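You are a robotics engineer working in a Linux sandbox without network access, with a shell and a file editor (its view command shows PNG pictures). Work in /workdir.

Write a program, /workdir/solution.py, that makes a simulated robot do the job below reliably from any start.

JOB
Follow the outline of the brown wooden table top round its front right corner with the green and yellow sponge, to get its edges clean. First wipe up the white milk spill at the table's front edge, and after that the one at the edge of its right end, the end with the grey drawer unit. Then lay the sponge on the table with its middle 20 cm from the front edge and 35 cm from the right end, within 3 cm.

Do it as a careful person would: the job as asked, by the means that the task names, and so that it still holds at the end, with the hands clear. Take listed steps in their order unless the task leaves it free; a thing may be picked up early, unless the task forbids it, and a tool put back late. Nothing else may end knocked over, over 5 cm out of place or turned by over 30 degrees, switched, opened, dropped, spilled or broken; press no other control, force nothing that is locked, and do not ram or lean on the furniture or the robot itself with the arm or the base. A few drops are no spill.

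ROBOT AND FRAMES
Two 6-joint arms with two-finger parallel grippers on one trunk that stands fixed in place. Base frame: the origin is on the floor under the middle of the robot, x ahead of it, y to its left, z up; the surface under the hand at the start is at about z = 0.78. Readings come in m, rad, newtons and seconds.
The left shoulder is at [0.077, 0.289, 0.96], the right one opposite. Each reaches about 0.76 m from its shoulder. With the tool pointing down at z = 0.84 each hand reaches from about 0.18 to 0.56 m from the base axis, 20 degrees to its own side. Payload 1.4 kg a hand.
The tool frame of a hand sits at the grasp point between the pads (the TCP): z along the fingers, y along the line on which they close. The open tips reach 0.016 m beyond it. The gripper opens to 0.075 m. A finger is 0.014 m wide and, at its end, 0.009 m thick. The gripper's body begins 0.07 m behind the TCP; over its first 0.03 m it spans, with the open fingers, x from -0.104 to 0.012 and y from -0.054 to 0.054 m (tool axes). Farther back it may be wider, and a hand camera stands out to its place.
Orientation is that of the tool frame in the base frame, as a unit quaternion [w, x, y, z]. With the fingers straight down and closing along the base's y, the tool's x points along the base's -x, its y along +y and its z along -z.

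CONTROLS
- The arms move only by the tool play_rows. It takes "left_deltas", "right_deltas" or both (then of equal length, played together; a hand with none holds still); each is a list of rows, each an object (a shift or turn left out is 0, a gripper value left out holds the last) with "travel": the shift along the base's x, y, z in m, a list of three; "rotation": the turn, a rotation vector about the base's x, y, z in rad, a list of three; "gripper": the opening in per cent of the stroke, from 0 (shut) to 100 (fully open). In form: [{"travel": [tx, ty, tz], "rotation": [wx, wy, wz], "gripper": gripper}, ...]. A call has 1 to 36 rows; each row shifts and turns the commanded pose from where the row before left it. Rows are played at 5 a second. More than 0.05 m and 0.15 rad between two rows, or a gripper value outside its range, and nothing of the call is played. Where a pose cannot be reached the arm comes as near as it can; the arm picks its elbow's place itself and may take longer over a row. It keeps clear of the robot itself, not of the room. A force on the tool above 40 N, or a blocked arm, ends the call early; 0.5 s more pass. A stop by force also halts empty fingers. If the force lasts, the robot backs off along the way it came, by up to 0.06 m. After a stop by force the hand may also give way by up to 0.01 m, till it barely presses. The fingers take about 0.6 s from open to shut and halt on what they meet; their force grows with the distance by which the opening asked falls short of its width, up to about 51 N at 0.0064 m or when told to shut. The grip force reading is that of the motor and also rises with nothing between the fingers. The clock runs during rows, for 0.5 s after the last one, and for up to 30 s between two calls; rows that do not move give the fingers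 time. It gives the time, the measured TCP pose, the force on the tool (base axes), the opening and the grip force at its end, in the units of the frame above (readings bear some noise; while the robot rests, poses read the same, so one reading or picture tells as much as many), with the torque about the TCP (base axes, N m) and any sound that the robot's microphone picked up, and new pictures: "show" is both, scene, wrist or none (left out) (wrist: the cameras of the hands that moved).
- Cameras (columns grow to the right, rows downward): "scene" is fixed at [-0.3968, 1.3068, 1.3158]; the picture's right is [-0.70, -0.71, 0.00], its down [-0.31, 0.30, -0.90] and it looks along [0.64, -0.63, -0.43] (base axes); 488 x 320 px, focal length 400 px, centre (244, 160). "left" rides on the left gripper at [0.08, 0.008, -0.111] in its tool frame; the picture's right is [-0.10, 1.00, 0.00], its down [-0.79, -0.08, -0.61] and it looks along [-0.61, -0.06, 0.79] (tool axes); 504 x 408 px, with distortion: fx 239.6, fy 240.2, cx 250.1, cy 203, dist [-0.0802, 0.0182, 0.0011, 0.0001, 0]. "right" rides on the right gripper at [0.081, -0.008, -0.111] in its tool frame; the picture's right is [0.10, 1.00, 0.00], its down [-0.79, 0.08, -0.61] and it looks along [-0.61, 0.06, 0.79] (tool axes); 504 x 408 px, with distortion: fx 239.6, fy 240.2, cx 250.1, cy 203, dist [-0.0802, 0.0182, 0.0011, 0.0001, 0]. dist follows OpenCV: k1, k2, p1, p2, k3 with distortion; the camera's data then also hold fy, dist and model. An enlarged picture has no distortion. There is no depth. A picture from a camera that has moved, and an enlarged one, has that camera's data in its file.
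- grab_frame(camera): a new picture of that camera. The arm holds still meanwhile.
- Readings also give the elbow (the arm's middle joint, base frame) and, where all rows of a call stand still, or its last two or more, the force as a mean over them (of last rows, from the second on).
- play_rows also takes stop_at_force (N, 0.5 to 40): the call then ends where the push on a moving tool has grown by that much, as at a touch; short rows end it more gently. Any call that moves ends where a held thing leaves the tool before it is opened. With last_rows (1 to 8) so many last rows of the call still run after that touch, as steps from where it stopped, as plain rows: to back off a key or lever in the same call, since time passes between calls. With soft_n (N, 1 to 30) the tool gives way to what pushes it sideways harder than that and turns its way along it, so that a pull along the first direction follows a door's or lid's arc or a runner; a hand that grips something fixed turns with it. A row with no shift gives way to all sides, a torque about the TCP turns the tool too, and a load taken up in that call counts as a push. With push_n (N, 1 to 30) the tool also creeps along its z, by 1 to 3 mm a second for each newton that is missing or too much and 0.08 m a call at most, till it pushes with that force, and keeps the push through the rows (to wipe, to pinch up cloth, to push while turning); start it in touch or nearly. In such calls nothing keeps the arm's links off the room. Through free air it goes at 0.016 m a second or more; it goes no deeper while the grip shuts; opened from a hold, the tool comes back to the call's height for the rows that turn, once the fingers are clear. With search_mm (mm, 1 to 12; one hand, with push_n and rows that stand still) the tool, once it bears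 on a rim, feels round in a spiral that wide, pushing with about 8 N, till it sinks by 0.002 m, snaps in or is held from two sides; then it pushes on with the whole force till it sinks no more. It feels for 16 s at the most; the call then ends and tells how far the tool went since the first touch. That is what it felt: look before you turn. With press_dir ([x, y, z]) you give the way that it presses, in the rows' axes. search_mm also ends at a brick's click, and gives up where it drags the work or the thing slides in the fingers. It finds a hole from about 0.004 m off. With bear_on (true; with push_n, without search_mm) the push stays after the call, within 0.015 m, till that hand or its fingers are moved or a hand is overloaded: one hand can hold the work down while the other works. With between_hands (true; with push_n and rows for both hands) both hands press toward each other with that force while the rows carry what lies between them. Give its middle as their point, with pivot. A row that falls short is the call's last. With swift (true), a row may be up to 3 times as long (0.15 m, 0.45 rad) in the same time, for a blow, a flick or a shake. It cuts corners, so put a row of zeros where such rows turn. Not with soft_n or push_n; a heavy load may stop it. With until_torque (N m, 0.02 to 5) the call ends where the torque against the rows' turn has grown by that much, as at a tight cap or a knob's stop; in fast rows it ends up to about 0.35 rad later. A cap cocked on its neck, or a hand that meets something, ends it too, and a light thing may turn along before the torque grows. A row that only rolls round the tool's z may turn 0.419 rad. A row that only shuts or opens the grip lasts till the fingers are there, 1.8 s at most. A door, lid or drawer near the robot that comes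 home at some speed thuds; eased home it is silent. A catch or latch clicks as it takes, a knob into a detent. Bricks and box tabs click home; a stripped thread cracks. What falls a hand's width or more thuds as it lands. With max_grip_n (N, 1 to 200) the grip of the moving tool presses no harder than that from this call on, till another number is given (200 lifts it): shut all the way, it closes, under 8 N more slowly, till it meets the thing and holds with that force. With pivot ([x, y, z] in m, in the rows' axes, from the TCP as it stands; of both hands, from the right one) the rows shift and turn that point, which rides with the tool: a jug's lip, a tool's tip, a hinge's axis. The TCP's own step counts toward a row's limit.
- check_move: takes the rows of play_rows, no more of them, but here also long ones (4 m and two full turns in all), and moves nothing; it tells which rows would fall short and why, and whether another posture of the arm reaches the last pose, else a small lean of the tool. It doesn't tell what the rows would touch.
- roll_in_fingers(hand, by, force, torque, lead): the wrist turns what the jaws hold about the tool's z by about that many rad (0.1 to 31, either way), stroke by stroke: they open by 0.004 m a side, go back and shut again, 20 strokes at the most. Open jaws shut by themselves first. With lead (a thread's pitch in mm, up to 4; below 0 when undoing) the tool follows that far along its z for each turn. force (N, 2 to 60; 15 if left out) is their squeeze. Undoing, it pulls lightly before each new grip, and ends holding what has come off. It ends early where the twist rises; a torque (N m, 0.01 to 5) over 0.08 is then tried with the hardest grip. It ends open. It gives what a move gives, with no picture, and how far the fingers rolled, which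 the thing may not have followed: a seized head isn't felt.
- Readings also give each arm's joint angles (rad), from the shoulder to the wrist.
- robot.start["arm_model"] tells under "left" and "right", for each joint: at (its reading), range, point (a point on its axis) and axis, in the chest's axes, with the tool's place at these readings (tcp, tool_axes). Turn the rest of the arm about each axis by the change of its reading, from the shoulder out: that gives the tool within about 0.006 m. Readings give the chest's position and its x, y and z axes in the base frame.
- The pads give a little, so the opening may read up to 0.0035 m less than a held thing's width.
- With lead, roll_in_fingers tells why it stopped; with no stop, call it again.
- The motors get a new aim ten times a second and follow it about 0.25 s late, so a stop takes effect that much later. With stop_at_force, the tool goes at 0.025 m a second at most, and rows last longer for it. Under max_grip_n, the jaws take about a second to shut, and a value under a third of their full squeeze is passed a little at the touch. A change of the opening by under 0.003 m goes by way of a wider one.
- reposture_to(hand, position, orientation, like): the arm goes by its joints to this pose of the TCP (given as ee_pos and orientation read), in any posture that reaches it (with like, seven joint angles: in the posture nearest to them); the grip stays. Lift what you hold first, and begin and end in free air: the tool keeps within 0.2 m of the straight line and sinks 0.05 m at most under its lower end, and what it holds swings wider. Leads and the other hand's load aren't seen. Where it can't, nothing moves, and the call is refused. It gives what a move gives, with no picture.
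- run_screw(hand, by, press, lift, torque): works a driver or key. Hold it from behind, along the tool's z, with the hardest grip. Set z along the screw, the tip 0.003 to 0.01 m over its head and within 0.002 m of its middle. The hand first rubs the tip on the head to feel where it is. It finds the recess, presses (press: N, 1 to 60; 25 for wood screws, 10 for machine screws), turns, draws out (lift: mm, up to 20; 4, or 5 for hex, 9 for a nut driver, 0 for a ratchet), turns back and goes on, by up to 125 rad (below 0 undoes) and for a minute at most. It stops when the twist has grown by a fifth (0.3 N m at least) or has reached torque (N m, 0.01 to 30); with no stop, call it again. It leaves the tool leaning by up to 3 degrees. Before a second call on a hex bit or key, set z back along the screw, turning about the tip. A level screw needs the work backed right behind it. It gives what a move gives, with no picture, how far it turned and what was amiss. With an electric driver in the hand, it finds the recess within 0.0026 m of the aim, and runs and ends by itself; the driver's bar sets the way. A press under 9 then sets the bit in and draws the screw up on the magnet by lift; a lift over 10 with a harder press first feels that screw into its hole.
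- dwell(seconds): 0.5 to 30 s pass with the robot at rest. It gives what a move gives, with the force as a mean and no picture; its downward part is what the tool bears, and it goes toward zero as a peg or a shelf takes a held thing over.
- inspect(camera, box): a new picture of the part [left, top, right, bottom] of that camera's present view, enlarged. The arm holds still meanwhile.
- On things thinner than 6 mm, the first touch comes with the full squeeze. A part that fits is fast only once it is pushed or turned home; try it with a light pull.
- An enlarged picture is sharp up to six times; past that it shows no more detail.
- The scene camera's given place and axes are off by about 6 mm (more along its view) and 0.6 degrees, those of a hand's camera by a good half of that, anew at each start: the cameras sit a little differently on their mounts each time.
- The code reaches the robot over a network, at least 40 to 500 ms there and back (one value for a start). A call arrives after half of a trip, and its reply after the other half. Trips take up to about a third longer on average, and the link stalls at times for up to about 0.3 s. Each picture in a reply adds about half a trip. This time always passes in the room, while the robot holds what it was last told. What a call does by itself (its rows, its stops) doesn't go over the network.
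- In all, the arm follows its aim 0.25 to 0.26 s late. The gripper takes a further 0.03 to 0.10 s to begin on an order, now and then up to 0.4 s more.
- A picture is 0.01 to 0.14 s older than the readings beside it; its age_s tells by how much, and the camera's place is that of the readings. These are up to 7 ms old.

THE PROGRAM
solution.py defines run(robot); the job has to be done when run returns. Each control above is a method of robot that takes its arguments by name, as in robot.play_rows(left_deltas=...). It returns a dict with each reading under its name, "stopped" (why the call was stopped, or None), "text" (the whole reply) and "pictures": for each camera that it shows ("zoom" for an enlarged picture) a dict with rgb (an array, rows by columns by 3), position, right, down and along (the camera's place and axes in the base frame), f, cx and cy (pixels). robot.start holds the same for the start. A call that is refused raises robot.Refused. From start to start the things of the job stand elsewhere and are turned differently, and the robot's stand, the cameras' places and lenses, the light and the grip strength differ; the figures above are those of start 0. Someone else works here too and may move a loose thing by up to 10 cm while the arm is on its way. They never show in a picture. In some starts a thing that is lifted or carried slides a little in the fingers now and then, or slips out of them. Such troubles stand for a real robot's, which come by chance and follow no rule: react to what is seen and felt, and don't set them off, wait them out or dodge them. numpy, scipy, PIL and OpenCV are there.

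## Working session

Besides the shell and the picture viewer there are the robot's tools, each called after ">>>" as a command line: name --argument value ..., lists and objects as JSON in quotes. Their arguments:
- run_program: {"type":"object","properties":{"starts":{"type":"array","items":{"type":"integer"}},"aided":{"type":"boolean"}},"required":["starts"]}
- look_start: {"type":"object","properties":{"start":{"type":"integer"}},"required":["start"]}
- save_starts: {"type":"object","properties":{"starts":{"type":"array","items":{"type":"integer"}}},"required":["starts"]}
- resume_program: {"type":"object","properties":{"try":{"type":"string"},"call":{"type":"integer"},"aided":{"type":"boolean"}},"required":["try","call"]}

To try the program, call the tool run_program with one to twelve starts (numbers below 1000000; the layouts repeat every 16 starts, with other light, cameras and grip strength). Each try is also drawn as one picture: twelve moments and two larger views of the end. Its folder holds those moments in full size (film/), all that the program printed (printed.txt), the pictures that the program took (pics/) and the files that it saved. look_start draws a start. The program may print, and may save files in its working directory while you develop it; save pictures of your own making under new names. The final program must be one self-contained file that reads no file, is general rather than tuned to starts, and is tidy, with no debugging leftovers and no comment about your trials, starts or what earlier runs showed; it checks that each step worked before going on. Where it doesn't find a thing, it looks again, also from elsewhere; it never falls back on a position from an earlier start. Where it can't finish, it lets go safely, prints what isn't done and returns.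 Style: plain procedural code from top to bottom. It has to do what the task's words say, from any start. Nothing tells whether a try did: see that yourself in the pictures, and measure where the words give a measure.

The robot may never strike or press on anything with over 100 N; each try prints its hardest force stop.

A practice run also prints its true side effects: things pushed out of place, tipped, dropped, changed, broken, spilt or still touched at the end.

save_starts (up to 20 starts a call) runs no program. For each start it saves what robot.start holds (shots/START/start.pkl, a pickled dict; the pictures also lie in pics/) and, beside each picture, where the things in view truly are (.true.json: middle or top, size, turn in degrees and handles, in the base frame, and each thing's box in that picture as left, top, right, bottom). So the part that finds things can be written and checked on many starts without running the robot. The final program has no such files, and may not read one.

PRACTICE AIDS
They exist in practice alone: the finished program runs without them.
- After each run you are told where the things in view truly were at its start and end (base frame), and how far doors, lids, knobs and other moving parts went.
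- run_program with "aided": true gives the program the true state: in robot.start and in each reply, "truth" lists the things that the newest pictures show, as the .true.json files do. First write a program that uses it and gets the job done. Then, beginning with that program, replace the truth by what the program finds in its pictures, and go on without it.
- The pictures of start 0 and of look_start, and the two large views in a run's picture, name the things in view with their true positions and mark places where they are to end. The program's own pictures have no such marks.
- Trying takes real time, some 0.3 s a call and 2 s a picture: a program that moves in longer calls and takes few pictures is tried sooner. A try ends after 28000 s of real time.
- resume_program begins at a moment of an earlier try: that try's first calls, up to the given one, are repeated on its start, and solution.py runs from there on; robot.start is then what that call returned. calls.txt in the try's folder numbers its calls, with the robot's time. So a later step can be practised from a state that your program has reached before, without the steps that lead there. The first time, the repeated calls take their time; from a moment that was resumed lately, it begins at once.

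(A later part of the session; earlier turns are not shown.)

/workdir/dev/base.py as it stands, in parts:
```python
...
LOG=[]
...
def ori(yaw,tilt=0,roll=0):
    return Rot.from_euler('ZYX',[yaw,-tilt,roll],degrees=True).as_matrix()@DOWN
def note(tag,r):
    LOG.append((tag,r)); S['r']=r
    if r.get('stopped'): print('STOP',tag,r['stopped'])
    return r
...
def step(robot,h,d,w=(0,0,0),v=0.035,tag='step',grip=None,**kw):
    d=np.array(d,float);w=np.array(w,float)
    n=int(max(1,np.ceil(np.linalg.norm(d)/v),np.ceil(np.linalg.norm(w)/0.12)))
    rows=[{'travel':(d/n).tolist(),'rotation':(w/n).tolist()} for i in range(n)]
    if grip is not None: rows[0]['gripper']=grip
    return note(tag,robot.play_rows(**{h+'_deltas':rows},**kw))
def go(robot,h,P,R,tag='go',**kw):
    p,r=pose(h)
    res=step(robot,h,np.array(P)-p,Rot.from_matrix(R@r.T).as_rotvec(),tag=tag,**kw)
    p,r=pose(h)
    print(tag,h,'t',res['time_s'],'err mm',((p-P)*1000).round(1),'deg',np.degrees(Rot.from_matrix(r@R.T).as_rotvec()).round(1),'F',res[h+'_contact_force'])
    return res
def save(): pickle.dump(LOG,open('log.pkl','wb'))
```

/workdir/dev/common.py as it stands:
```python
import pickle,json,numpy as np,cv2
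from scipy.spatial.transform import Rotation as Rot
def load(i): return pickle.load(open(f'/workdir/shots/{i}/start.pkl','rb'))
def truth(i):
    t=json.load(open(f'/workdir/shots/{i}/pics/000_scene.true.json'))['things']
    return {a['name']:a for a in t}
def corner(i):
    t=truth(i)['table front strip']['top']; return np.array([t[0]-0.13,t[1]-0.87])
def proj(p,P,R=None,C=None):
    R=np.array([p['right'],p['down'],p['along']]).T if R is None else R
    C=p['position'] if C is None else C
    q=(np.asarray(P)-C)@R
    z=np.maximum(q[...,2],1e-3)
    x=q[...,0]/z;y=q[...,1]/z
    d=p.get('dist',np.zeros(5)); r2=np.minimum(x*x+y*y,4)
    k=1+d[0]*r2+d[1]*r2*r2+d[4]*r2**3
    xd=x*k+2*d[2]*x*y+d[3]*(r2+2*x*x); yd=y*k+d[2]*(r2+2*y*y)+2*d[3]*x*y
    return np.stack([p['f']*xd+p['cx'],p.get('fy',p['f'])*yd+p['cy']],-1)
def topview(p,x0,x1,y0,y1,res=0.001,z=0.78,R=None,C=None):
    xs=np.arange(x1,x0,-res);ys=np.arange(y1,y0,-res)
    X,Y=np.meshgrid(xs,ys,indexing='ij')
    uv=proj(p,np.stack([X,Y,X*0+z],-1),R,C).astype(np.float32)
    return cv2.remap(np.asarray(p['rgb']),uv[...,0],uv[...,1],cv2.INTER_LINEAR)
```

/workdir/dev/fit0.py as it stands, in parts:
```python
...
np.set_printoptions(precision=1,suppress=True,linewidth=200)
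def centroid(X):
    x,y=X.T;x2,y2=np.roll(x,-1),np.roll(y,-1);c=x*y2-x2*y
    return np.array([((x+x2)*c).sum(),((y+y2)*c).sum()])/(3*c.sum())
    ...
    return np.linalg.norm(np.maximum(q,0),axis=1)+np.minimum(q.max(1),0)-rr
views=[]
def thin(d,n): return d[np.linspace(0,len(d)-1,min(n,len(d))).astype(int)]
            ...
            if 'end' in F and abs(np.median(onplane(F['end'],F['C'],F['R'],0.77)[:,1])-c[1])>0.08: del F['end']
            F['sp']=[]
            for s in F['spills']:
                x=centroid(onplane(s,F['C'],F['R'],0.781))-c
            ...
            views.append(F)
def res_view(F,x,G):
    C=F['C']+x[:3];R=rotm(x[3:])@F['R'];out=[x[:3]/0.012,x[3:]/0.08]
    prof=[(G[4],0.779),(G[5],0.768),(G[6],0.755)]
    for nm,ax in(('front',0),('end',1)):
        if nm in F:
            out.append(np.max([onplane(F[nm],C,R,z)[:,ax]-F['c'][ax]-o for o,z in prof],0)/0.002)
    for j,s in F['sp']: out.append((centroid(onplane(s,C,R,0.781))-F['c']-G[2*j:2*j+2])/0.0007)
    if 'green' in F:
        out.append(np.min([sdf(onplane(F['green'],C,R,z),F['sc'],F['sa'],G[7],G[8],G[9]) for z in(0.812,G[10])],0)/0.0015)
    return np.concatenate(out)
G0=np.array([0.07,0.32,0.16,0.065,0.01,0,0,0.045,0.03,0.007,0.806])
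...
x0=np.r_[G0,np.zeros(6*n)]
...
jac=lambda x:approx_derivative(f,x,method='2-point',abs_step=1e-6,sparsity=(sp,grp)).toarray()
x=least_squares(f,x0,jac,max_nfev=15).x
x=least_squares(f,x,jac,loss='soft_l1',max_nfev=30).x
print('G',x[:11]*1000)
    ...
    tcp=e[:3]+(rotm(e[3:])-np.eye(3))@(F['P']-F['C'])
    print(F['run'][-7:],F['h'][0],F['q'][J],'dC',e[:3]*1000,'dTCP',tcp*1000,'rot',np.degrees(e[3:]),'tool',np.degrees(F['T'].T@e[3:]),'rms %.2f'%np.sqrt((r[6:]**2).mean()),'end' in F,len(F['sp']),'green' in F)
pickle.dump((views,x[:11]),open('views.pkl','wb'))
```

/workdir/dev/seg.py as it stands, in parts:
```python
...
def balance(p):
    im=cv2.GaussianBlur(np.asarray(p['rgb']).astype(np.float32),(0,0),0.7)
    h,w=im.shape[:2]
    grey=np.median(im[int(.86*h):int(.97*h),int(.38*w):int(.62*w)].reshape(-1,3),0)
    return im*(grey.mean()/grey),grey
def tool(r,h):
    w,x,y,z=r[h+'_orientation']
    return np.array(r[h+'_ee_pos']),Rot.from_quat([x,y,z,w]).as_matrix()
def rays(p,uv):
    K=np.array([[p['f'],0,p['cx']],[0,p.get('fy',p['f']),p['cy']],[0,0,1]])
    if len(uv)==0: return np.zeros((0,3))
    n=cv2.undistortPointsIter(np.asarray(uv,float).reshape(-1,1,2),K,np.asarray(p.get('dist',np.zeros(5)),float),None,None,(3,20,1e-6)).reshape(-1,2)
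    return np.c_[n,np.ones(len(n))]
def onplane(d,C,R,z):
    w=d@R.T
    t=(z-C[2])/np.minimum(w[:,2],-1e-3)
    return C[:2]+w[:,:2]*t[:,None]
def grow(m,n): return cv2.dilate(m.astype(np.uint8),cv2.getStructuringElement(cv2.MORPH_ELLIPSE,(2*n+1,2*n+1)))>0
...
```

```bash
cd /workdir/dev; python3 - <<'E'
s=open('fit0.py').read()
s=s.replace("            F['sp']=[]\n","""            if 'green' in F and np.linalg.norm(np.median(onplane(F['green'],F['C'],F['R'],0.81),0)-F['sc'])>0.07: del F['green']
            F['sp']=[]
""")
s=s.replace("x=least_squares(f,x0,jac,max_nfev=15).x\nx=least_squares(f,x,jac,loss='soft_l1',max_nfev=30).x","""x=x0.copy()
for i,F in enumerate(views):
    e=np.zeros(6)
    for fs in (10,3): e=least_squares(lambda e:res_view(F,e,G0),e,loss='cauchy',f_scale=fs,x_scale=[.01]*3+[.03]*3).x
    x[11+6*i:17+6*i]=e
x=least_squares(f,x,jac,loss='cauchy',f_scale=2,max_nfev=25,x_scale='jac').x""")
s=s.replace("    print(F['run'][-7:]","    if F['run'] in sys.argv[1:3]: print(F['run'][-7:]").replace("F['q'][J],'dC',e[:3]*1000,","").replace("'tool',np.degrees(F['T'].T@e[3:]),","")
open('fit0.py','w').write(s)
E
time python3 fit0.py 003_start0 003_start5 003_start16 003_start21
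```

```text
G [ 65.  299.  151.7  71.5  10.7   1.3   0.8  45.3  30.7   7.3 809.2]
_start0 r dTCP [ -6.9 -11.2  -4.4] rot [-0.1 -0.1  0.4] rms 0.51 True 1 False
_start0 l dTCP [-1.3  1.   3. ] rot [ 0.4 -1.6 -0.6] rms 0.47 True 2 True
_start0 r dTCP [ 1.2 -4.8 -2.8] rot [-1.5  1.7 -0. ] rms 0.50 True 0 True
_start0 r dTCP [ 3.1 -9.9 -7. ] rot [-2.1  1.7  0.3] rms 0.50 True 2 True
_start0 r dTCP [-2.  -1.9 -7.3] rot [0.7 1.5 0.4] rms 0.46 True 2 False
_start0 r dTCP [ 2.1 -7.1 -3.5] rot [-1.2  2.   0.2] rms 0.55 True 2 True
_start0 r dTCP [ -7.1 -12.3  -4.6] rot [0.9 0.4 0.4] rms 0.60 True 2 False
_start0 r dTCP [ -5.9 -14.   -2.7] rot [0.7 0.3 0.2] rms 0.37 True 1 False
_start0 r dTCP [ 0.8 -8.  -7.2] rot [-1.6  2.5  0.3] rms 0.58 True 2 True
_start0 r dTCP [  4.7 -12.2  -2.1] rot [-3.7  2.6  0.5] rms 0.53 False 0 True
_start0 r dTCP [ -6.1  -6.2 -22. ] rot [ 1.3 -2.2  1. ] rms 0.74 True 1 False
_start0 l dTCP [0.6 3.4 3.1] rot [-0.1 -1.3 -0.7] rms 0.41 True 2 True
_start0 l dTCP [-4.8 -2.7  2.4] rot [ 0.5 -1.6 -0.5] rms 0.40 True 2 True
_start0 l dTCP [-2.9 -0.6  1.5] rot [ 0.4 -1.8 -0.4] rms 0.43 True 2 True
_start0 l dTCP [-1.8 -3.4  3.1] rot [ 1.  -1.  -0.5] rms 0.37 False 1 True
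_start0 l dTCP [-0.7  6.3  1.8] rot [-1.2 -2.5 -0.5] rms 0.46 False 1 True
_start0 l dTCP [-1.2  2.8  2.2] rot [ 0.1 -1.2 -0.9] rms 0.41 True 2 True
_start0 l dTCP [-0.9  6.6  2.4] rot [-0.1 -1.2 -0.6] rms 0.76 True 2 True
_start0 l dTCP [-1.8 -4.6  2.5] rot [ 1.  -2.3 -0.5] rms 0.54 True 0 False
_start0 l dTCP [-2.1  0.8  6.7] rot [ 0.6 -0.8 -0.5] rms 0.51 False 1 True
_start5 r dTCP [ 0.4  4.3 -3.2] rot [-2.5 -0.4  7.2] rms 0.55 True 0 False
_start5 l dTCP [  1.  -15.7   3.6] rot [-1.9 -2.6 -1.1] rms 0.55 True 1 True
_start5 r dTCP [ 1.9 -5.8 -6.6] rot [-1.2 -0.7  7.6] rms 0.58 True 0 True
_start5 r dTCP [ 3.7 -6.4 -4.7] rot [-1.6 -0.1  7.5] rms 0.69 True 2 True
_start5 r dTCP [ 1.7 -0.  -5.3] rot [-0.7  0.5  7.5] rms 0.59 True 2 False
_start5 r dTCP [ 6.1 -5.4 -2.9] rot [-0.5  0.6  7.5] rms 0.55 True 1 True
_start5 r dTCP [ 0.7 -3.6 -4.1] rot [-0.7 -0.2  7.8] rms 0.57 True 2 False
_start5 r dTCP [ 2.3 -6.  -2.6] rot [-0.6 -0.1  7.5] rms 0.61 True 2 False
_start5 r dTCP [ 4.6 -5.6 -4.6] rot [-3.8 -0.3  6.9] rms 0.36 True 2 False
_start5 r dTCP [ 8.5 -3.1 -3.1] rot [-5.2 -0.7  6.6] rms 0.37 False 0 True
_start5 r dTCP [ 2.3 -1.4 -8.2] rot [-3.1 -0.2  7. ] rms 0.51 True 2 False
_start5 l dTCP [ 3.4 -7.5  3.8] rot [-1.6 -3.8 -1.4] rms 0.53 True 2 True
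_start5 l dTCP [ -1.6 -18.1   4. ] rot [-2.  -2.3 -1.5] rms 0.52 True 2 True
_start5 l dTCP [ -2.4 -11.3  -2.4] rot [-3.4 -3.  -1.6] rms 0.47 False 1 True
_start5 l dTCP [  0.2 -13.5   0.7] rot [-1.2 -3.7 -1.2] rms 0.38 False 1 True
_start5 l dTCP [  2.6 -10.4   2. ] rot [-1.8 -3.3 -1.2] rms 0.44 True 2 True
_start5 l dTCP [ 2.6 -8.5  1.1] rot [-2.  -3.1 -1.3] rms 0.40 True 2 True
_start5 l dTCP [ 5.4 -8.2 10.5] rot [-1.6 -2.3 -2.4] rms 1.08 True 2 True
_start5 l dTCP [ 4.4 -9.9  6.8] rot [-2.  -2.4 -2.4] rms 0.53 True 1 True
_start5 l dTCP [ 4.  -7.5  9.3] rot [-1.4 -2.9 -2. ] rms 0.28 False 1 False
real	0m25.631s
user	0m31.926s
sys	0m2.311s
```

```bash
cd /workdir/dev; cat > fit1.py <<'E'
from common import *; from seg import *; from kin import *
from scipy.optimize import least_squares
np.set_printoptions(precision=1,suppress=True,linewidth=200)
src=open('fit0.py').read()
exec(src[src.index('def centroid'):src.index('views=[]')]); exec(src[src.index('def res_view'):src.index('G0=np')])
views,G=pickle.load(open('views.pkl','rb'))
for run in sorted({F['run'] for F in views}):
  for h in('left','right'):
    V=[F for F in views if F['run']==run and F['h']==h]
    for F in V:
        P,T,Jm=fk(F['m'],F['q'][J]);Jm=Jm.copy();Jm[:3]+=np.cross(Jm[3:].T,F['C']-P).T;F['J']=Jm
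    def err(F,x,i): return F['J']@(x[:6]+x[12+6*i:18+6*i])+np.r_[F['T']@x[6:9],F['T']@x[9:12]]
    def f(x): return np.concatenate([x[:6]/np.array([.02,.02,.02,.05,.05,.08]),x[6:9]/0.003,x[9:12]/0.006,x[12:]/0.004]+[res_view(F,err(F,x,i),G)[6:] for i,F in enumerate(V)])
    x=np.zeros(12+6*len(V))
    for fs in(10,2): x=least_squares(f,x,loss='soft_l1',f_scale=fs,x_scale=0.01,max_nfev=15).x
    print(run,h,'dq',np.degrees(x[:6]),'mount',x[6:9]*1000,np.degrees(x[9:12]),'perview sd',np.degrees(x[12:].reshape(-1,6).std(0)).round(2).tolist(),'rms %.2f'%np.sqrt((f(x)[len(x):]**2).mean()))
E
time python3 fit1.py
```

```text
003_start0 left dq [-0.   0.5 -0.1 -1.   0.4 -0.8] mount [ 6.8  2.3 -5.9] [-0.2 -0.7 -0. ] perview sd [0.09, 0.11, 0.07, 0.1, 0.11, 0.15] rms 0.52
003_start0 right dq [-0.6  0.3  0.2  1.7 -0.1 -0.8] mount [-4.6 -0.7  4.1] [-0.1  0.1  0. ] perview sd [0.14, 0.16, 0.12, 0.22, 0.3, 0.13] rms 0.58
003_start16 left dq [ 0.2  0.7 -0.1 -1.1  0.7 -0.5] mount [ 3.3 -1.  -3.8] [-0.2 -0.4  0. ] perview sd [0.06, 0.11, 0.06, 0.09, 0.13, 0.15] rms 0.54
003_start16 right dq [-0.7  0.4 -0.   1.6 -0.1 -0.7] mount [-7.  -0.8  7.9] [-0.1  0.1  0. ] perview sd [0.16, 0.19, 0.14, 0.22, 0.33, 0.16] rms 0.59
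003_start21 left dq [ 0.8 -0.2 -0.8 -2.4 -0.4 -1.2] mount [10.1 -0.1 -4.1] [ 0.8 -0.2  0. ] perview sd [0.19, 0.24, 0.09, 0.25, 0.15, 0.26] rms 0.72
003_start21 right dq [-0.2 -0.2  0.1  0.8  0.6 -8.5] mount [-4.4  5.8  4.6] [-0.  -0.1 -0.1] perview sd [0.15, 0.18, 0.1, 0.22, 0.19, 0.16] rms 0.61
003_start5 left dq [ 0.8  0.1 -1.  -2.4 -0.3 -0.7] mount [ 6.6 -0.1 -1.7] [ 0.4 -0.1  0. ] perview sd [0.17, 0.23, 0.11, 0.2, 0.13, 0.24] rms 0.64
003_start5 right dq [-0.3 -0.3  0.2  0.8  0.5 -7.8] mount [-4.9  5.6  6.1] [-0.  -0.1 -0.1] perview sd [0.18, 0.16, 0.09, 0.21, 0.17, 0.12] rms 0.59
real	0m26.031s
user	0m35.302s
sys	0m0.168s
```

```bash
cd /workdir; cat dev/base.py > solution.py; cat >> solution.py <<'E'
def rep(tag,r,h='left'):
    t={a['name']:a for a in r.get('truth',[])}
    print(tag,'t',r['time_s'],r[h+'_ee_pos'],'F',r[h+'_contact_force'],'w',r[h+'_gripper_width'],r[h+'_grip_force'],t.get('sponge',{}).get('centre'),t.get('sponge',{}).get('corners'),t.get('sponge',{}).get('top_z'),[l for l in r['text'].split('\n') if not l.startswith(('left_','right_','chest','time_s','left joints','right joints'))])
def watch(robot,tag):
    r=robot.grab_frame(camera='right');LOG.append((tag,r))
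    t={a['name']:a for a in r.get('truth',[])}
    print('   watch',tag,t.get('sponge'),list(r.keys()) if tag=='w0' else '')
def run(robot):
    note('start',robot.start)
    t={a['name']:a for a in robot.start['truth']}
    c=np.array(t['table front strip']['top'][:2])-[0.13,0.87]
    sp=np.array(t['sponge']['centre'])
    go(robot,'right',[0.30,-0.2,0.90],ori(65,15))
    R=ori(21,20)
    go(robot,'left',[sp[0],sp[1],0.87],R,show='wrist')
    go(robot,'left',[sp[0],sp[1],0.84],R,show='wrist')
    go(robot,'left',[sp[0],sp[1],0.802],R,v=0.01,show='wrist')
    watch(robot,'w0')
    rep('close',step(robot,'left',[0,0,0],grip=0,max_grip_n=15,show='wrist'))
    rep('lift',step(robot,'left',[0,0,0.05],show='wrist'))
    R=ori(0,20)
    s1=c+[0.065,0.30]
    go(robot,'left',[s1[0],s1[1]+0.08,0.83],R,show='wrist')
    watch(robot,'w1')
    rep('touch',step(robot,'left',[0,0,-0.04],v=0.004,stop_at_force=5,show='wrist'))
    watch(robot,'w2')
    for k in range(4):
        rep('wipe',step(robot,'left',[0,-0.04,0],v=0.008,push_n=5,press_dir=[0,0,-1],show='wrist'))
        watch(robot,'w3')
    rep('lift',step(robot,'left',[0,0,0.05],show='wrist'))
    rep('back',step(robot,'left',[0,0.2,0.0],show='wrist'))
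    watch(robot,'w4')
    save()
E
```

```text
(no output)
```

>>> run_program --starts '[0]' --aided true

```text
start 0: the program ran to its end; ended at 30 s after 22 calls; force stops 0; side effects: sponge is still touched; sponge was laid on the spill, not wiped over it; picture: runs/007_start0/film.png
truly, at the start (base frame, m): sponge middle [0.34, 0.246, 0.796]; table front strip top [0.407, 0.55, 0.78], turned -90.0 degrees; parcel scale tare button middle [0.576, -0.25, 0.844], slid to -0.0 (shut 0.0, open 0.002); parcel scale middle [0.695, -0.19, 0.97], turned -90.0 degrees
truly, at the end (base frame, m): sponge middle [0.346, 0.144, 0.799]; table front strip top [0.407, 0.55, 0.78], turned -90.0 degrees; parcel scale tare button middle [0.576, -0.25, 0.844], slid to -0.0 (shut 0.0, open 0.002); parcel scale middle [0.695, -0.19, 0.97], turned -90.0 degrees
truly, parts that move: parcel scale tare button slides from 0 (shut) to 2 (open) mm: -0 at the start, -0 to -0 on the way, -0 at the end
96, 0.0331, 0.7994] F [-3.0, 6.7, 5.0] w 0.037 9.3 [0.353, 0.036, 0.796] [[0.396, 0.007, 0.798], [0.394, 0.068, 0.786], [0.31, 0.067, 0.785], [0.31, 0.005, 0.797]] 0.813 []
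   watch w3 {'name': 'sponge', 'centre': [0.353, 0.035, 0.796], 'corners': [[0.396, 0.007, 0.798], [0.394, 0.068, 0.786], [0.31, 0.067, 0.785], [0.31, 0.005, 0.797]], 'top_z': 0.813} 
wipe t 22.7 [0.3533, -0.0042, 0.7993] F [-3.0, 7.9, 6.6] w 0.037 10.2 [0.357, -0.002, 0.796] [[0.4, -0.03, 0.798], [0.398, 0.031, 0.786], [0.315, 0.03, 0.785], [0.314, -0.033, 0.808]] 0.813 []
   watch w3 {'name': 'sponge', 'centre': [0.357, -0.002, 0.796], 'corners': [[0.4, -0.03, 0.798], [0.398, 0.031, 0.786], [0.315, 0.03, 0.785], [0.314, -0.033, 0.808]], 'top_z': 0.813} 
wipe t 24.9 [0.3547, -0.0367, 0.7998] F [-3.3, 8.2, 6.1] w 0.037 10.1 [0.359, -0.034, 0.796] [[0.402, -0.063, 0.798], [0.4, -0.002, 0.786], [0.316, -0.003, 0.785], [0.316, -0.065, 0.808]] 0.813 ["left hand out of reach, approached as far as the arm can: row 5 (row 5: the arm would meet the robot's body; short by 0.006 m and 0.0 rad)"]
   watch w3 {'name': 'sponge', 'centre': [0.359, -0.034, 0.796], 'corners': [[0.402, -0.063, 0.798], [0.4, -0.002, 0.786], [0.316, -0.003, 0.785], [0.316, -0.065, 0.808]], 'top_z': 0.813} 
wipe t 26.2 [0.3549, -0.0388, 0.7998] F [-2.7, 5.9, 6.2] w 0.037 10.0 [0.359, -0.037, 0.796] [[0.402, -0.065, 0.798], [0.4, -0.004, 0.786], [0.316, -0.005, 0.785], [0.316, -0.068, 0.808]] 0.813 ["left hand out of reach, approached as far as the arm can: row 1 (row 1: the arm would meet the robot's body; short by 0.006 m and 0.0 rad)"]
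   watch w3 {'name': 'sponge', 'centre': [0.359, -0.037, 0.796], 'corners': [[0.402, -0.065, 0.798], [0.4, -0.004, 0.786], [0.316, -0.005, 0.785], [0.316, -0.068, 0.808]], 'top_z': 0.813} 
lift t 27.8 [0.351, -0.043, 0.8043] F [0.6, 1.4, -1.3] w 0.037 10.1 [0.354, -0.042, 0.797] [[0.397, -0.072, 0.784], [0.395, -0.009, 0.787], [0.312, -0.01, 0.785], [0.311, -0.072, 0.809]] 0.814 ['left hand out of reach, approached as far as the arm can: row 2 (row 2: the arm would meet the other arm; short by 0.024 m and 0.0 rad)']
back t 29.8 [0.3449, 0.1448, 0.8059] F [3.2, -2.3, -0.6] w 0.0364 9.4 [0.346, 0.144, 0.799] [[0.388, 0.113, 0.788], [0.387, 0.177, 0.789], [0.304, 0.176, 0.787], [0.305, 0.112, 0.787]] 0.817 []
   watch w4 {'name': 'sponge', 'centre': [0.346, 0.144, 0.799], 'corners': [[0.388, 0.113, 0.788], [0.387, 0.177, 0.789], [0.304, 0.176, 0.787], [0.305, 0.112, 0.787]], 'top_z': 0.817}
```

```bash
cd /workdir/dev; cat > mont.py <<'E'
import sys,pickle,numpy as np,cv2
def mont(ims,out='a.png',cols=4,w=378):
    ims=[cv2.resize(np.ascontiguousarray(i),(w,int(w*408/504)),interpolation=cv2.INTER_AREA) for i in ims]
    while len(ims)%cols: ims.append(ims[0]*0)
    cv2.imwrite(out,np.vstack([np.hstack(ims[k:k+cols]) for k in range(0,len(ims),cols)]))
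if __name__=='__main__':
    L=pickle.load(open(f'../runs/{sys.argv[1]}/log.pkl','rb'));ims=[]
    for k,(t,r) in enumerate(L):
        for c,p in r.get('pictures',{}).items():
            if t=='start':continue
            im=np.ascontiguousarray(np.asarray(p['rgb'])[:,:,::-1]);cv2.putText(im,f'{k} {t} {c[0]}',(5,395),0,0.8,(0,255,255),2);ims.append(im)
    a,b=(int(sys.argv[2]),int(sys.argv[3])) if len(sys.argv)>2 else (0,20)
    print(len(ims));mont(ims[a:b])
E
python3 mont.py 007_start0 1 21; head -12 ../runs/007_start0/printed.txt | cut -c1-420
```

```text
21
go right t 2.6 err mm [1.6 1.5 0.6] deg [-0.4  0.6  0. ] F [3.4, 2.2, 1.1]
go left t 4.4 err mm [ 1.8 -1.7  0.1] deg [-0.2  0.   0.1] F [5.3, -3.0, 0.1]
go left t 5.4 err mm [ 1.5 -1.3  4.1] deg [-0.3 -0.7 -0. ] F [-1.5, -0.4, 2.5]
go left t 7.2 err mm [-1.6  0.9 -1.3] deg [0.3 0.3 0. ] F [-0.2, 0.0, 2.1]
   watch w0 {'name': 'sponge', 'centre': [0.34, 0.246, 0.796], 'corners': [[0.393, 0.234, 0.783], [0.371, 0.29, 0.783], [0.288, 0.258, 0.797], [0.309, 0.202, 0.783]], 'top_z': 0.812} ['stopped', 'text', 'taken', 'truth', 'pictures']
close t 11.4 [0.3381, 0.2471, 0.7993] F [-1.5, 0.5, 1.8] w 0.0405 8.7 [0.34, 0.248, 0.796] [[0.391, 0.235, 0.784], [0.368, 0.292, 0.784], [0.288, 0.261, 0.784], [0.311, 0.203, 0.784]] 0.812 []
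lift t 13.1 [0.3335, 0.2492, 0.8456] F [-1.2, 0.0, -1.5] w 0.0368 9.3 [0.335, 0.249, 0.839] [[0.385, 0.235, 0.827], [0.361, 0.294, 0.828], [0.284, 0.264, 0.827], [0.307, 0.204, 0.827]] 0.858 []
go left t 15.2 err mm [-0.1  1.9  2.4] deg [-0.6 -0.6  0.1] F [-4.0, 5.0, 0.3]
   watch w1 {'name': 'sponge', 'centre': [0.343, 0.061, 0.824], 'corners': [[0.385, 0.029, 0.815], [0.384, 0.093, 0.814], [0.301, 0.092, 0.811], [0.302, 0.028, 0.812]], 'top_z': 0.843} 
STOP step stopped in row 10 (left hand): the force on the tool changed by as much as was asked; the commanded pose now lies on the row's line, as far along as the tool got
touch t 18.4 [0.3462, 0.0587, 0.8044] F [0.0, 1.0, -0.1] w 0.0367 9.8 [0.347, 0.057, 0.798] [[0.389, 0.025, 0.787], [0.389, 0.089, 0.787], [0.305, 0.088, 0.784], [0.306, 0.025, 0.785]] 0.815 ["stopped in row 10 (left hand): the force on the tool changed by as much as was asked; the commanded pose now lies on the row's line, as far along as the tool got"]
   watch w2 {'name': 'sponge', 'centre': [0.347, 0.057, 0.798], 'corners': [[0.389, 0.025, 0.787], [0.389, 0.089, 0.787], [0.305, 0.088, 0.784], [0.306, 0.025, 0.785]], 'top_z': 0.815} 
```

View /workdir/dev/a.png

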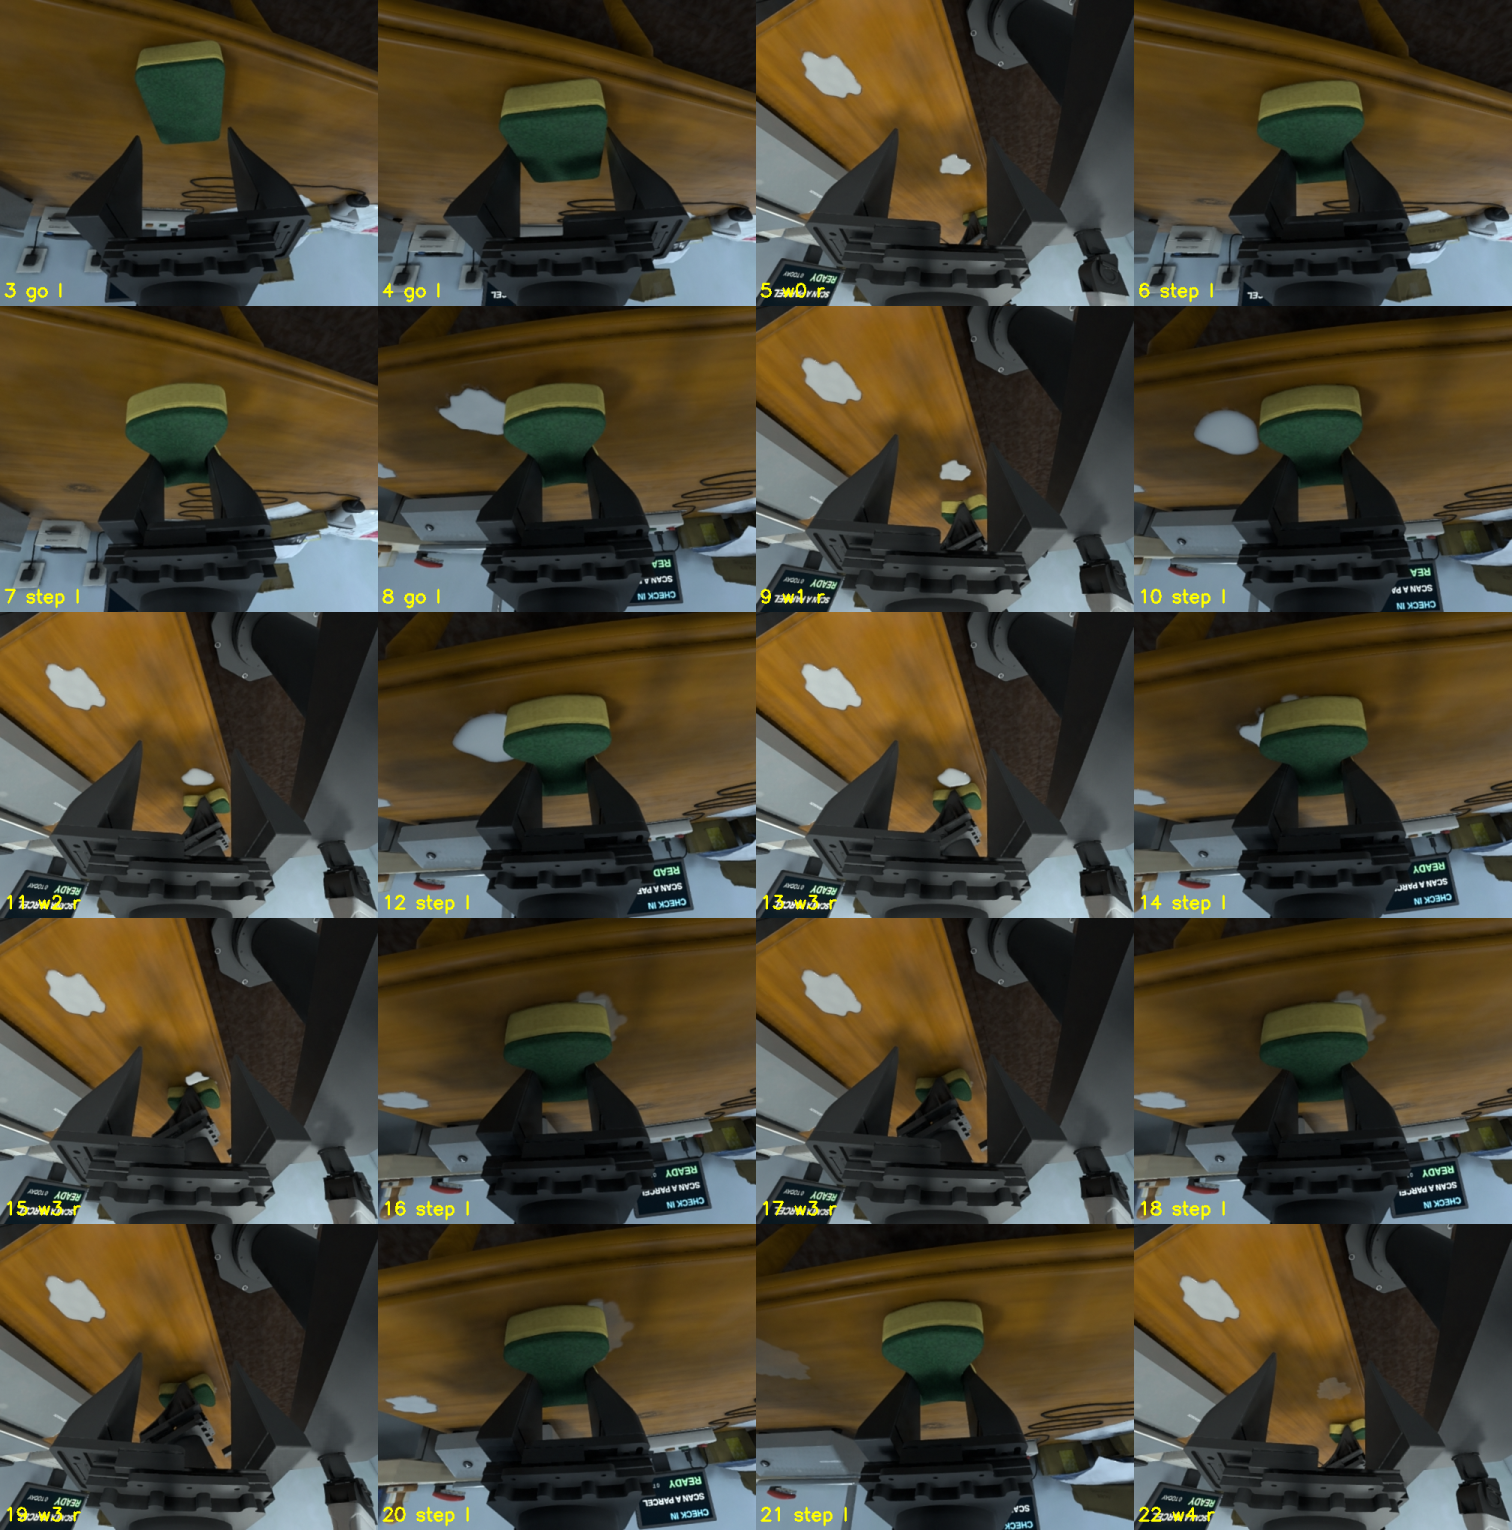

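```bash
cd /workdir; cat dev/base.py > solution.py; cat >> solution.py <<'E'
def rep(tag,r,h='left'):
    t={a['name']:a for a in r.get('truth',[])}
    print(tag,'t',r['time_s'],r[h+'_ee_pos'],'F',r[h+'_contact_force'],'w',r[h+'_gripper_width'],r[h+'_grip_force'],t.get('sponge',{}).get('centre'),t.get('sponge',{}).get('top_z'),[l[:60] for l in r['text'].split('\n') if not l.startswith(('left_','right_','chest','time_s','left joints','right joints'))])
def run(robot):
    note('start',robot.start)
    t={a['name']:a for a in robot.start['truth']}
    c=np.array(t['table front strip']['top'][:2])-[0.13,0.87]
    sp=np.array(t['sponge']['centre'])
    go(robot,'right',[0.25,-0.4,1.0],ori(0))
    R=ori(21,20)
    go(robot,'left',[sp[0],sp[1],0.87],R)
    go(robot,'left',[sp[0],sp[1],0.84],R)
    go(robot,'left',[sp[0],sp[1],0.802],R,v=0.01)
    rep('close',step(robot,'left',[0,0,0],grip=0,max_grip_n=15))
    rep('lift',step(robot,'left',[0,0,0.05]))
    R=ori(0,20)
    s1=c+[0.065,0.30]
    for k in range(6):
        go(robot,'left',[s1[0],s1[1]+0.11,0.89],R,tag='look',show='wrist')
        go(robot,'left',[s1[0]-0.01,s1[1]+0.08,0.82],R)
        rep('press',step(robot,'left',[0,0,-0.018],v=0.006))
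        rep('wipe',step(robot,'left',[0,-0.16,0],v=0.012,push_n=5,press_dir=[0,0,-1],show='wrist' if k<2 else 'none'))
        rep('lift',step(robot,'left',[0,0,0.05]))
    go(robot,'left',[s1[0],s1[1]+0.11,0.89],R,tag='look',show='wrist')
    go(robot,'left',[s1[0]+0.05,s1[1]+0.11,0.82],R)
    step(robot,'left',[0,0,-0.018],v=0.006)
    step(robot,'left',[0,0,0],grip=100)
    rep('lift',step(robot,'left',[0,0,0.08],show='wrist'))
    r=robot.check_move(left_deltas=[{'travel':[0,-0.05,0]}]*8)
    print(r)
    save()
E
```

```text
(no output)
```

>>> run_program --starts '[0]' --aided true

```text
start 0: the program ran to its end; ended at 75 s after 42 calls; force stops 0; side effects: none; picture: runs/008_start0/film.png
truly, at the start (base frame, m): sponge middle [0.34, 0.246, 0.796]; table front strip top [0.407, 0.55, 0.78], turned -90.0 degrees; parcel scale tare button middle [0.576, -0.25, 0.844], slid to -0.0 (shut 0.0, open 0.002); parcel scale middle [0.695, -0.19, 0.97], turned -90.0 degrees
truly, at the end (base frame, m): sponge middle [0.392, 0.092, 0.796]; table front strip top [0.407, 0.55, 0.78], turned -90.0 degrees; parcel scale tare button middle [0.576, -0.25, 0.844], slid to -0.0 (shut 0.0, open 0.002); rubber stamp middle [0.66, -0.46, 0.909], turned -80.0 degrees; parcel scale middle [0.695, -0.19, 0.97], turned -90.0 degrees
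truly, parts that move: parcel scale tare button slides from 0 (shut) to 2 (open) mm: -0 at the start, -0 to -0 on the way, -0 at the end
.813 []
lift t 48.7 [0.331, -0.0906, 0.8197] F [0.7, 1.0, -4.0] w 0.032 11.8 [0.333, -0.091, 0.809] 0.827 []
look left t 50.6 err mm [ 3.8 -6.2 14.1] deg [-1.5 -0.7  0.4] F [4.3, -4.2, 0.0]
go left t 52.1 err mm [-2.1  0.1  4.9] deg [-0.7  0.1 -0.6] F [0.6, 0.7, 2.1]
press t 53.4 [0.3291, 0.0596, 0.8069] F [1.2, 1.1, 0.9] w 0.032 11.9 [0.332, 0.059, 0.8] 0.818 []
wipe t 56.9 [0.3373, -0.085, 0.8005] F [-1.7, 8.1, 7.3] w 0.0322 12.8 [0.342, -0.083, 0.796] 0.813 []
lift t 58.0 [0.3294, -0.0918, 0.8213] F [-2.5, 5.1, -2.3] w 0.0323 11.9 [0.332, -0.092, 0.811] 0.829 []
look left t 60.0 err mm [ -1.8 -10.2   9.5] deg [-1.7 -0.4  0.5] F [3.6, -3.9, 0.5]
go left t 61.4 err mm [-0.9  2.3  6.3] deg [-1.  -0.4 -0.3] F [-0.4, 0.3, 3.2]
press t 62.7 [0.3321, 0.0613, 0.8084] F [1.5, -0.6, 1.7] w 0.0323 11.8 [0.335, 0.06, 0.801] 0.82 []
wipe t 66.3 [0.3405, -0.083, 0.8001] F [-3.5, 9.3, 5.5] w 0.0323 13.4 [0.345, -0.081, 0.796] 0.814 []
lift t 67.4 [0.3301, -0.0913, 0.8224] F [-1.4, 3.5, -2.5] w 0.032 12.6 [0.333, -0.092, 0.812] 0.831 []
look left t 69.3 err mm [ 4.  -9.6  9.9] deg [-1.6 -0.5  0.6] F [0.6, -2.5, -0.6]
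go left t 70.7 err mm [-5.8  4.9  2.7] deg [-0.1  0.4 -0.4] F [-5.0, 3.1, 2.3]
lift t 74.5 [0.386, 0.0972, 0.8773] F [-0.4, -0.8, -3.4] w 0.0747 0.0 [0.392, 0.092, 0.796] 0.812 []
{'stopped': None, 'text': "left hand would fall short: row 5, 6, 7, 8 (row 5: the arm can't take that pose from this posture; short by 0.029 m and 0.0 rad; no clear posture reaches the last pose from here)", 'left hand would fall short': "row 5, 6, 7, 8 (row 5: the arm can't take that pose from this posture; short by 0.029 m and 0.0 rad; no clear posture reaches the last pose from here)", 'truth': [{'name': 'sponge', 'centre': [0.392, 0.092, 0.796], 'corners': [[0.436, 0.061, 0.783], [0.437, 0.121, 0.783], [0.347, 0.122, 0.783], [0.347, 0.062, 0.783]], 'top_z': 0.812}, {'name': 'table front strip', 'top': [0.407, 0.55, 0.78], 'size': [1.2, 0.23], 'yaw': -90.0}, {'name': 'parcel scale tare button', 'centre': [0.576, -0.25, 0.844], 'handles': [[0.576, -0.25, 0.846]], 'moves': 'slides', 'axis': [0.51, 0.0, -0.86], 'now': -0.0, 'shut_open': [0.0, 0.002]}, {'name': 'rubber stamp', 'centre': [0.66, -0.46, 0.909], 'size': [0.062, 0.032, 0.078], 'yaw': -80.0, 'tilt': 0, 'foot_top_z': [0.87, 0.948], 'handles': [[0.66, -0.46, 0.931]]}, {'name': 'parcel scale', 'centre': [0.695, -0.19, 0.97], 'size': [0.24, 0.31, 0.38], 'yaw': -90.0, 'tilt': 0, 'foot_top_z': [0.78, 1.16]}], 'pictures': {}}
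```

```bash
cd /workdir/dev; python3 mont.py 008_start0 0 12; head -24 ../runs/008_start0/printed.txt | cut -c1-220
```

```text
10
go right t 2.2 err mm [ 0.   2.3 -3.4] deg [-0.3 -0.2  0. ] F [-0.3, 0.9, 0.4]
go left t 4.0 err mm [ 1.3 -1.4 -0.6] deg [-0.   0.3  0.2] F [3.1, -1.3, 1.7]
go left t 4.9 err mm [ 2.6 -1.   5.3] deg [-0.2 -0.9 -0.4] F [1.1, -1.9, 3.3]
go left t 6.6 err mm [-1.5  0.8 -2.5] deg [ 0.2 -0.  -0.1] F [-1.0, 0.3, 2.6]
close t 10.3 [0.3382, 0.248, 0.7988] F [1.3, -2.3, 1.8] w 0.0408 8.9 [0.34, 0.248, 0.796] 0.813 []
lift t 11.4 [0.3328, 0.2482, 0.8431] F [-3.8, 1.8, -2.8] w 0.0379 9.1 [0.334, 0.249, 0.838] 0.856 []
look left t 13.1 err mm [1.8 2.  5. ] deg [-0.5 -0.4  0. ] F [-3.4, 3.9, -1.1]
go left t 14.6 err mm [ 1.1 -2.9  5.1] deg [-0.1 -0.2 -0. ] F [0.4, -0.5, 1.8]
press t 15.9 [0.3336, 0.0569, 0.8067] F [0.6, 0.9, 2.3] w 0.0367 9.3 [0.336, 0.056, 0.8] 0.818 []
wipe t 19.4 [0.3415, -0.0872, 0.8014] F [-5.8, 10.8, 5.5] w 0.0322 12.3 [0.346, -0.086, 0.796] 0.814 []
lift t 20.6 [0.3326, -0.0944, 0.8243] F [0.5, 0.4, -4.4] w 0.0319 12.0 [0.335, -0.095, 0.813] 0.831 []
look left t 22.6 err mm [ 0.1 -8.9 11.1] deg [-1.5 -0.3  0.7] F [4.2, -5.5, 0.6]
go left t 24.1 err mm [ 3.  -0.1  7.3] deg [-0.9 -0.4 -0.4] F [-0.3, -1.0, 2.7]
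press t 25.4 [0.3335, 0.0604, 0.8083] F [0.8, -0.2, 2.8] w 0.0319 11.4 [0.336, 0.06, 0.801] 0.82 []
wipe t 28.9 [0.3417, -0.0845, 0.8004] F [-4.2, 12.0, 6.8] w 0.0322 12.3 [0.346, -0.083, 0.796] 0.813 []
lift t 30.1 [0.3299, -0.0912, 0.8203] F [0.5, 1.0, -3.9] w 0.0318 12.1 [0.332, -0.092, 0.809] 0.828 []
look left t 32.1 err mm [  4.5 -10.4  10.8] deg [-1.6 -0.7  0.3] F [3.4, -4.0, 0.5]
go left t 33.5 err mm [-1.1  3.3  7.9] deg [-0.9  0.1 -0.3] F [-0.8, 1.2, 1.5]
press t 34.8 [0.3303, 0.0627, 0.8088] F [1.1, 0.3, 1.9] w 0.0318 12.1 [0.333, 0.062, 0.802] 0.821 []
wipe t 38.3 [0.3388, -0.0812, 0.8006] F [-3.8, 10.3, 6.8] w 0.0323 12.7 [0.343, -0.08, 0.796] 0.813 []
lift t 39.5 [0.3275, -0.0881, 0.8216] F [0.4, 0.5, -3.7] w 0.032 11.7 [0.33, -0.089, 0.811] 0.829 []
look left t 41.4 err mm [ 2.3 -9.5 10.6] deg [-1.5 -0.3  0.3] F [5.1, -4.8, -0.2]
go left t 42.8 err mm [1.9 1.5 6. ] deg [-0.9 -0.2 -0.3] F [-0.3, 1.0, 2.5]
press t 44.1 [0.3335, 0.0612, 0.8091] F [0.6, 0.3, 1.3] w 0.032 12.0 [0.336, 0.06, 0.802] 0.821 []
```

View /workdir/dev/a.png

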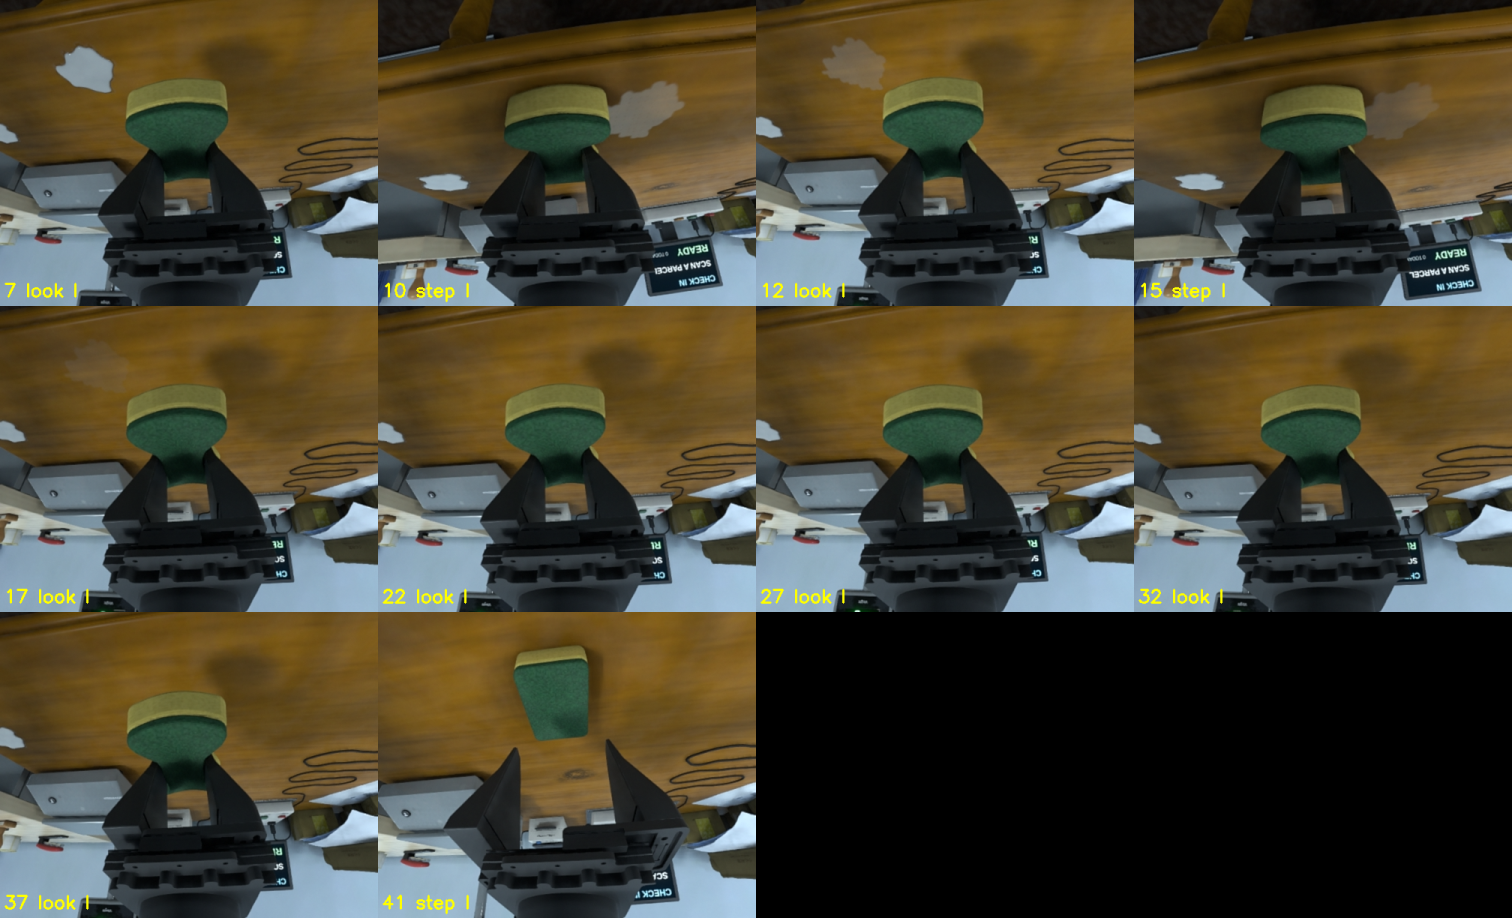

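```bash
cd /workdir/dev; cat > tips.py <<'E'
from common import *; from seg import *
np.set_printoptions(precision=2,suppress=True)
out=[];mid=[]
for i in list(range(16))+list(range(100,160)):
  r=load(i)
  for h in('left','right'):
    p=r['pictures'][h];im,g=balance(p);g=g.mean();P,T=tool(r,h);C=p['position'];R=np.array([p['right'],p['down'],p['along']]).T
    red,grn,blu=im.transpose(2,0,1);a=r[h+'_gripper_width']/2
    wood=(blu<0.43*red)&(grn>0.48*red)&(grn<0.78*red)&(red>0.9*g)
    both=[]
    for sg in(-1,1):
        u,v=np.round(proj(p,P+T@[0.002,sg*(a+0.002),0.016])).astype(int)
        w=im[v-22:v+22,u-22:u+22];lvl=np.median(w[...,0][wood[v-22:v+22,u-22:u+22]]) if wood[v-22:v+22,u-22:u+22].any() else 0
        dark=(w[...,0]-w[...,2]<0.3*lvl)&(w[...,0]<0.7*lvl)
        n,lab=cv2.connectedComponents(dark.astype(np.uint8))
        ks=lab[-1][lab[-1]>0]
        if len(ks)==0: continue
        m=lab==np.bincount(ks).argmax();ys,xs=np.nonzero(m);top=ys<ys.min()+4
        tip=np.array([xs[top].mean()+u-22,ys[top].mean()+v-22])
        ring=grow(m,5)&~grow(m,2);ring[ys.min()+8:]=False
        if ys.min()<5 or wood[v-22:v+22,u-22:u+22][ring].mean()<0.95: continue
        d=T.T@R@rays(p,[tip])[0];c=T.T@(C-P);x=c+d*(0.016-c[2])/d[2]
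        out.append((h=='left',sg,x[0]*1000,(sg*x[1]-a)*1000));both.append(x)
    if len(both)==2: mid.append((both[1]-both[0])[:2]*1000-[0,2000*a])
A=np.array(out,float);print(len(A))
for h in(0,1):
  for sg in(-1,1):
    k=(A[:,0]==h)&(A[:,1]==sg);print(h,sg,k.sum(),A[k,2:].mean(0),A[k,2:].std(0))
print(np.mean(mid,0),np.std(mid,0))
E
python3 tips.py
python3 -c "
from common import *; from seg import *; from mont import mont
L=pickle.load(open('../runs/008_start0/log.pkl','rb'));ims=[]
for t,r in L[1:]:
  for c,p in r['pictures'].items():
    im,g=balance(p);im=cv2.GaussianBlur(im,(0,0),1.2);m=im[...,2]/im[...,0]
    ims.append(cv2.applyColorMap(np.clip((m-0.15)/0.3*255,0,255).astype(np.uint8),cv2.COLORMAP_JET))
mont(ims[:6],cols=3,w=504)
"
```

```text
192
0 -1 56 [3.65 3.56] [3.17 2.68]
0 1 37 [2.54 0.83] [2.49 2.1 ]
1 -1 44 [2.69 3.55] [2.69 2.36]
1 1 55 [3.13 2.31] [2.78 2.68]
[-0.04  5.44] [0.8  2.37]
```

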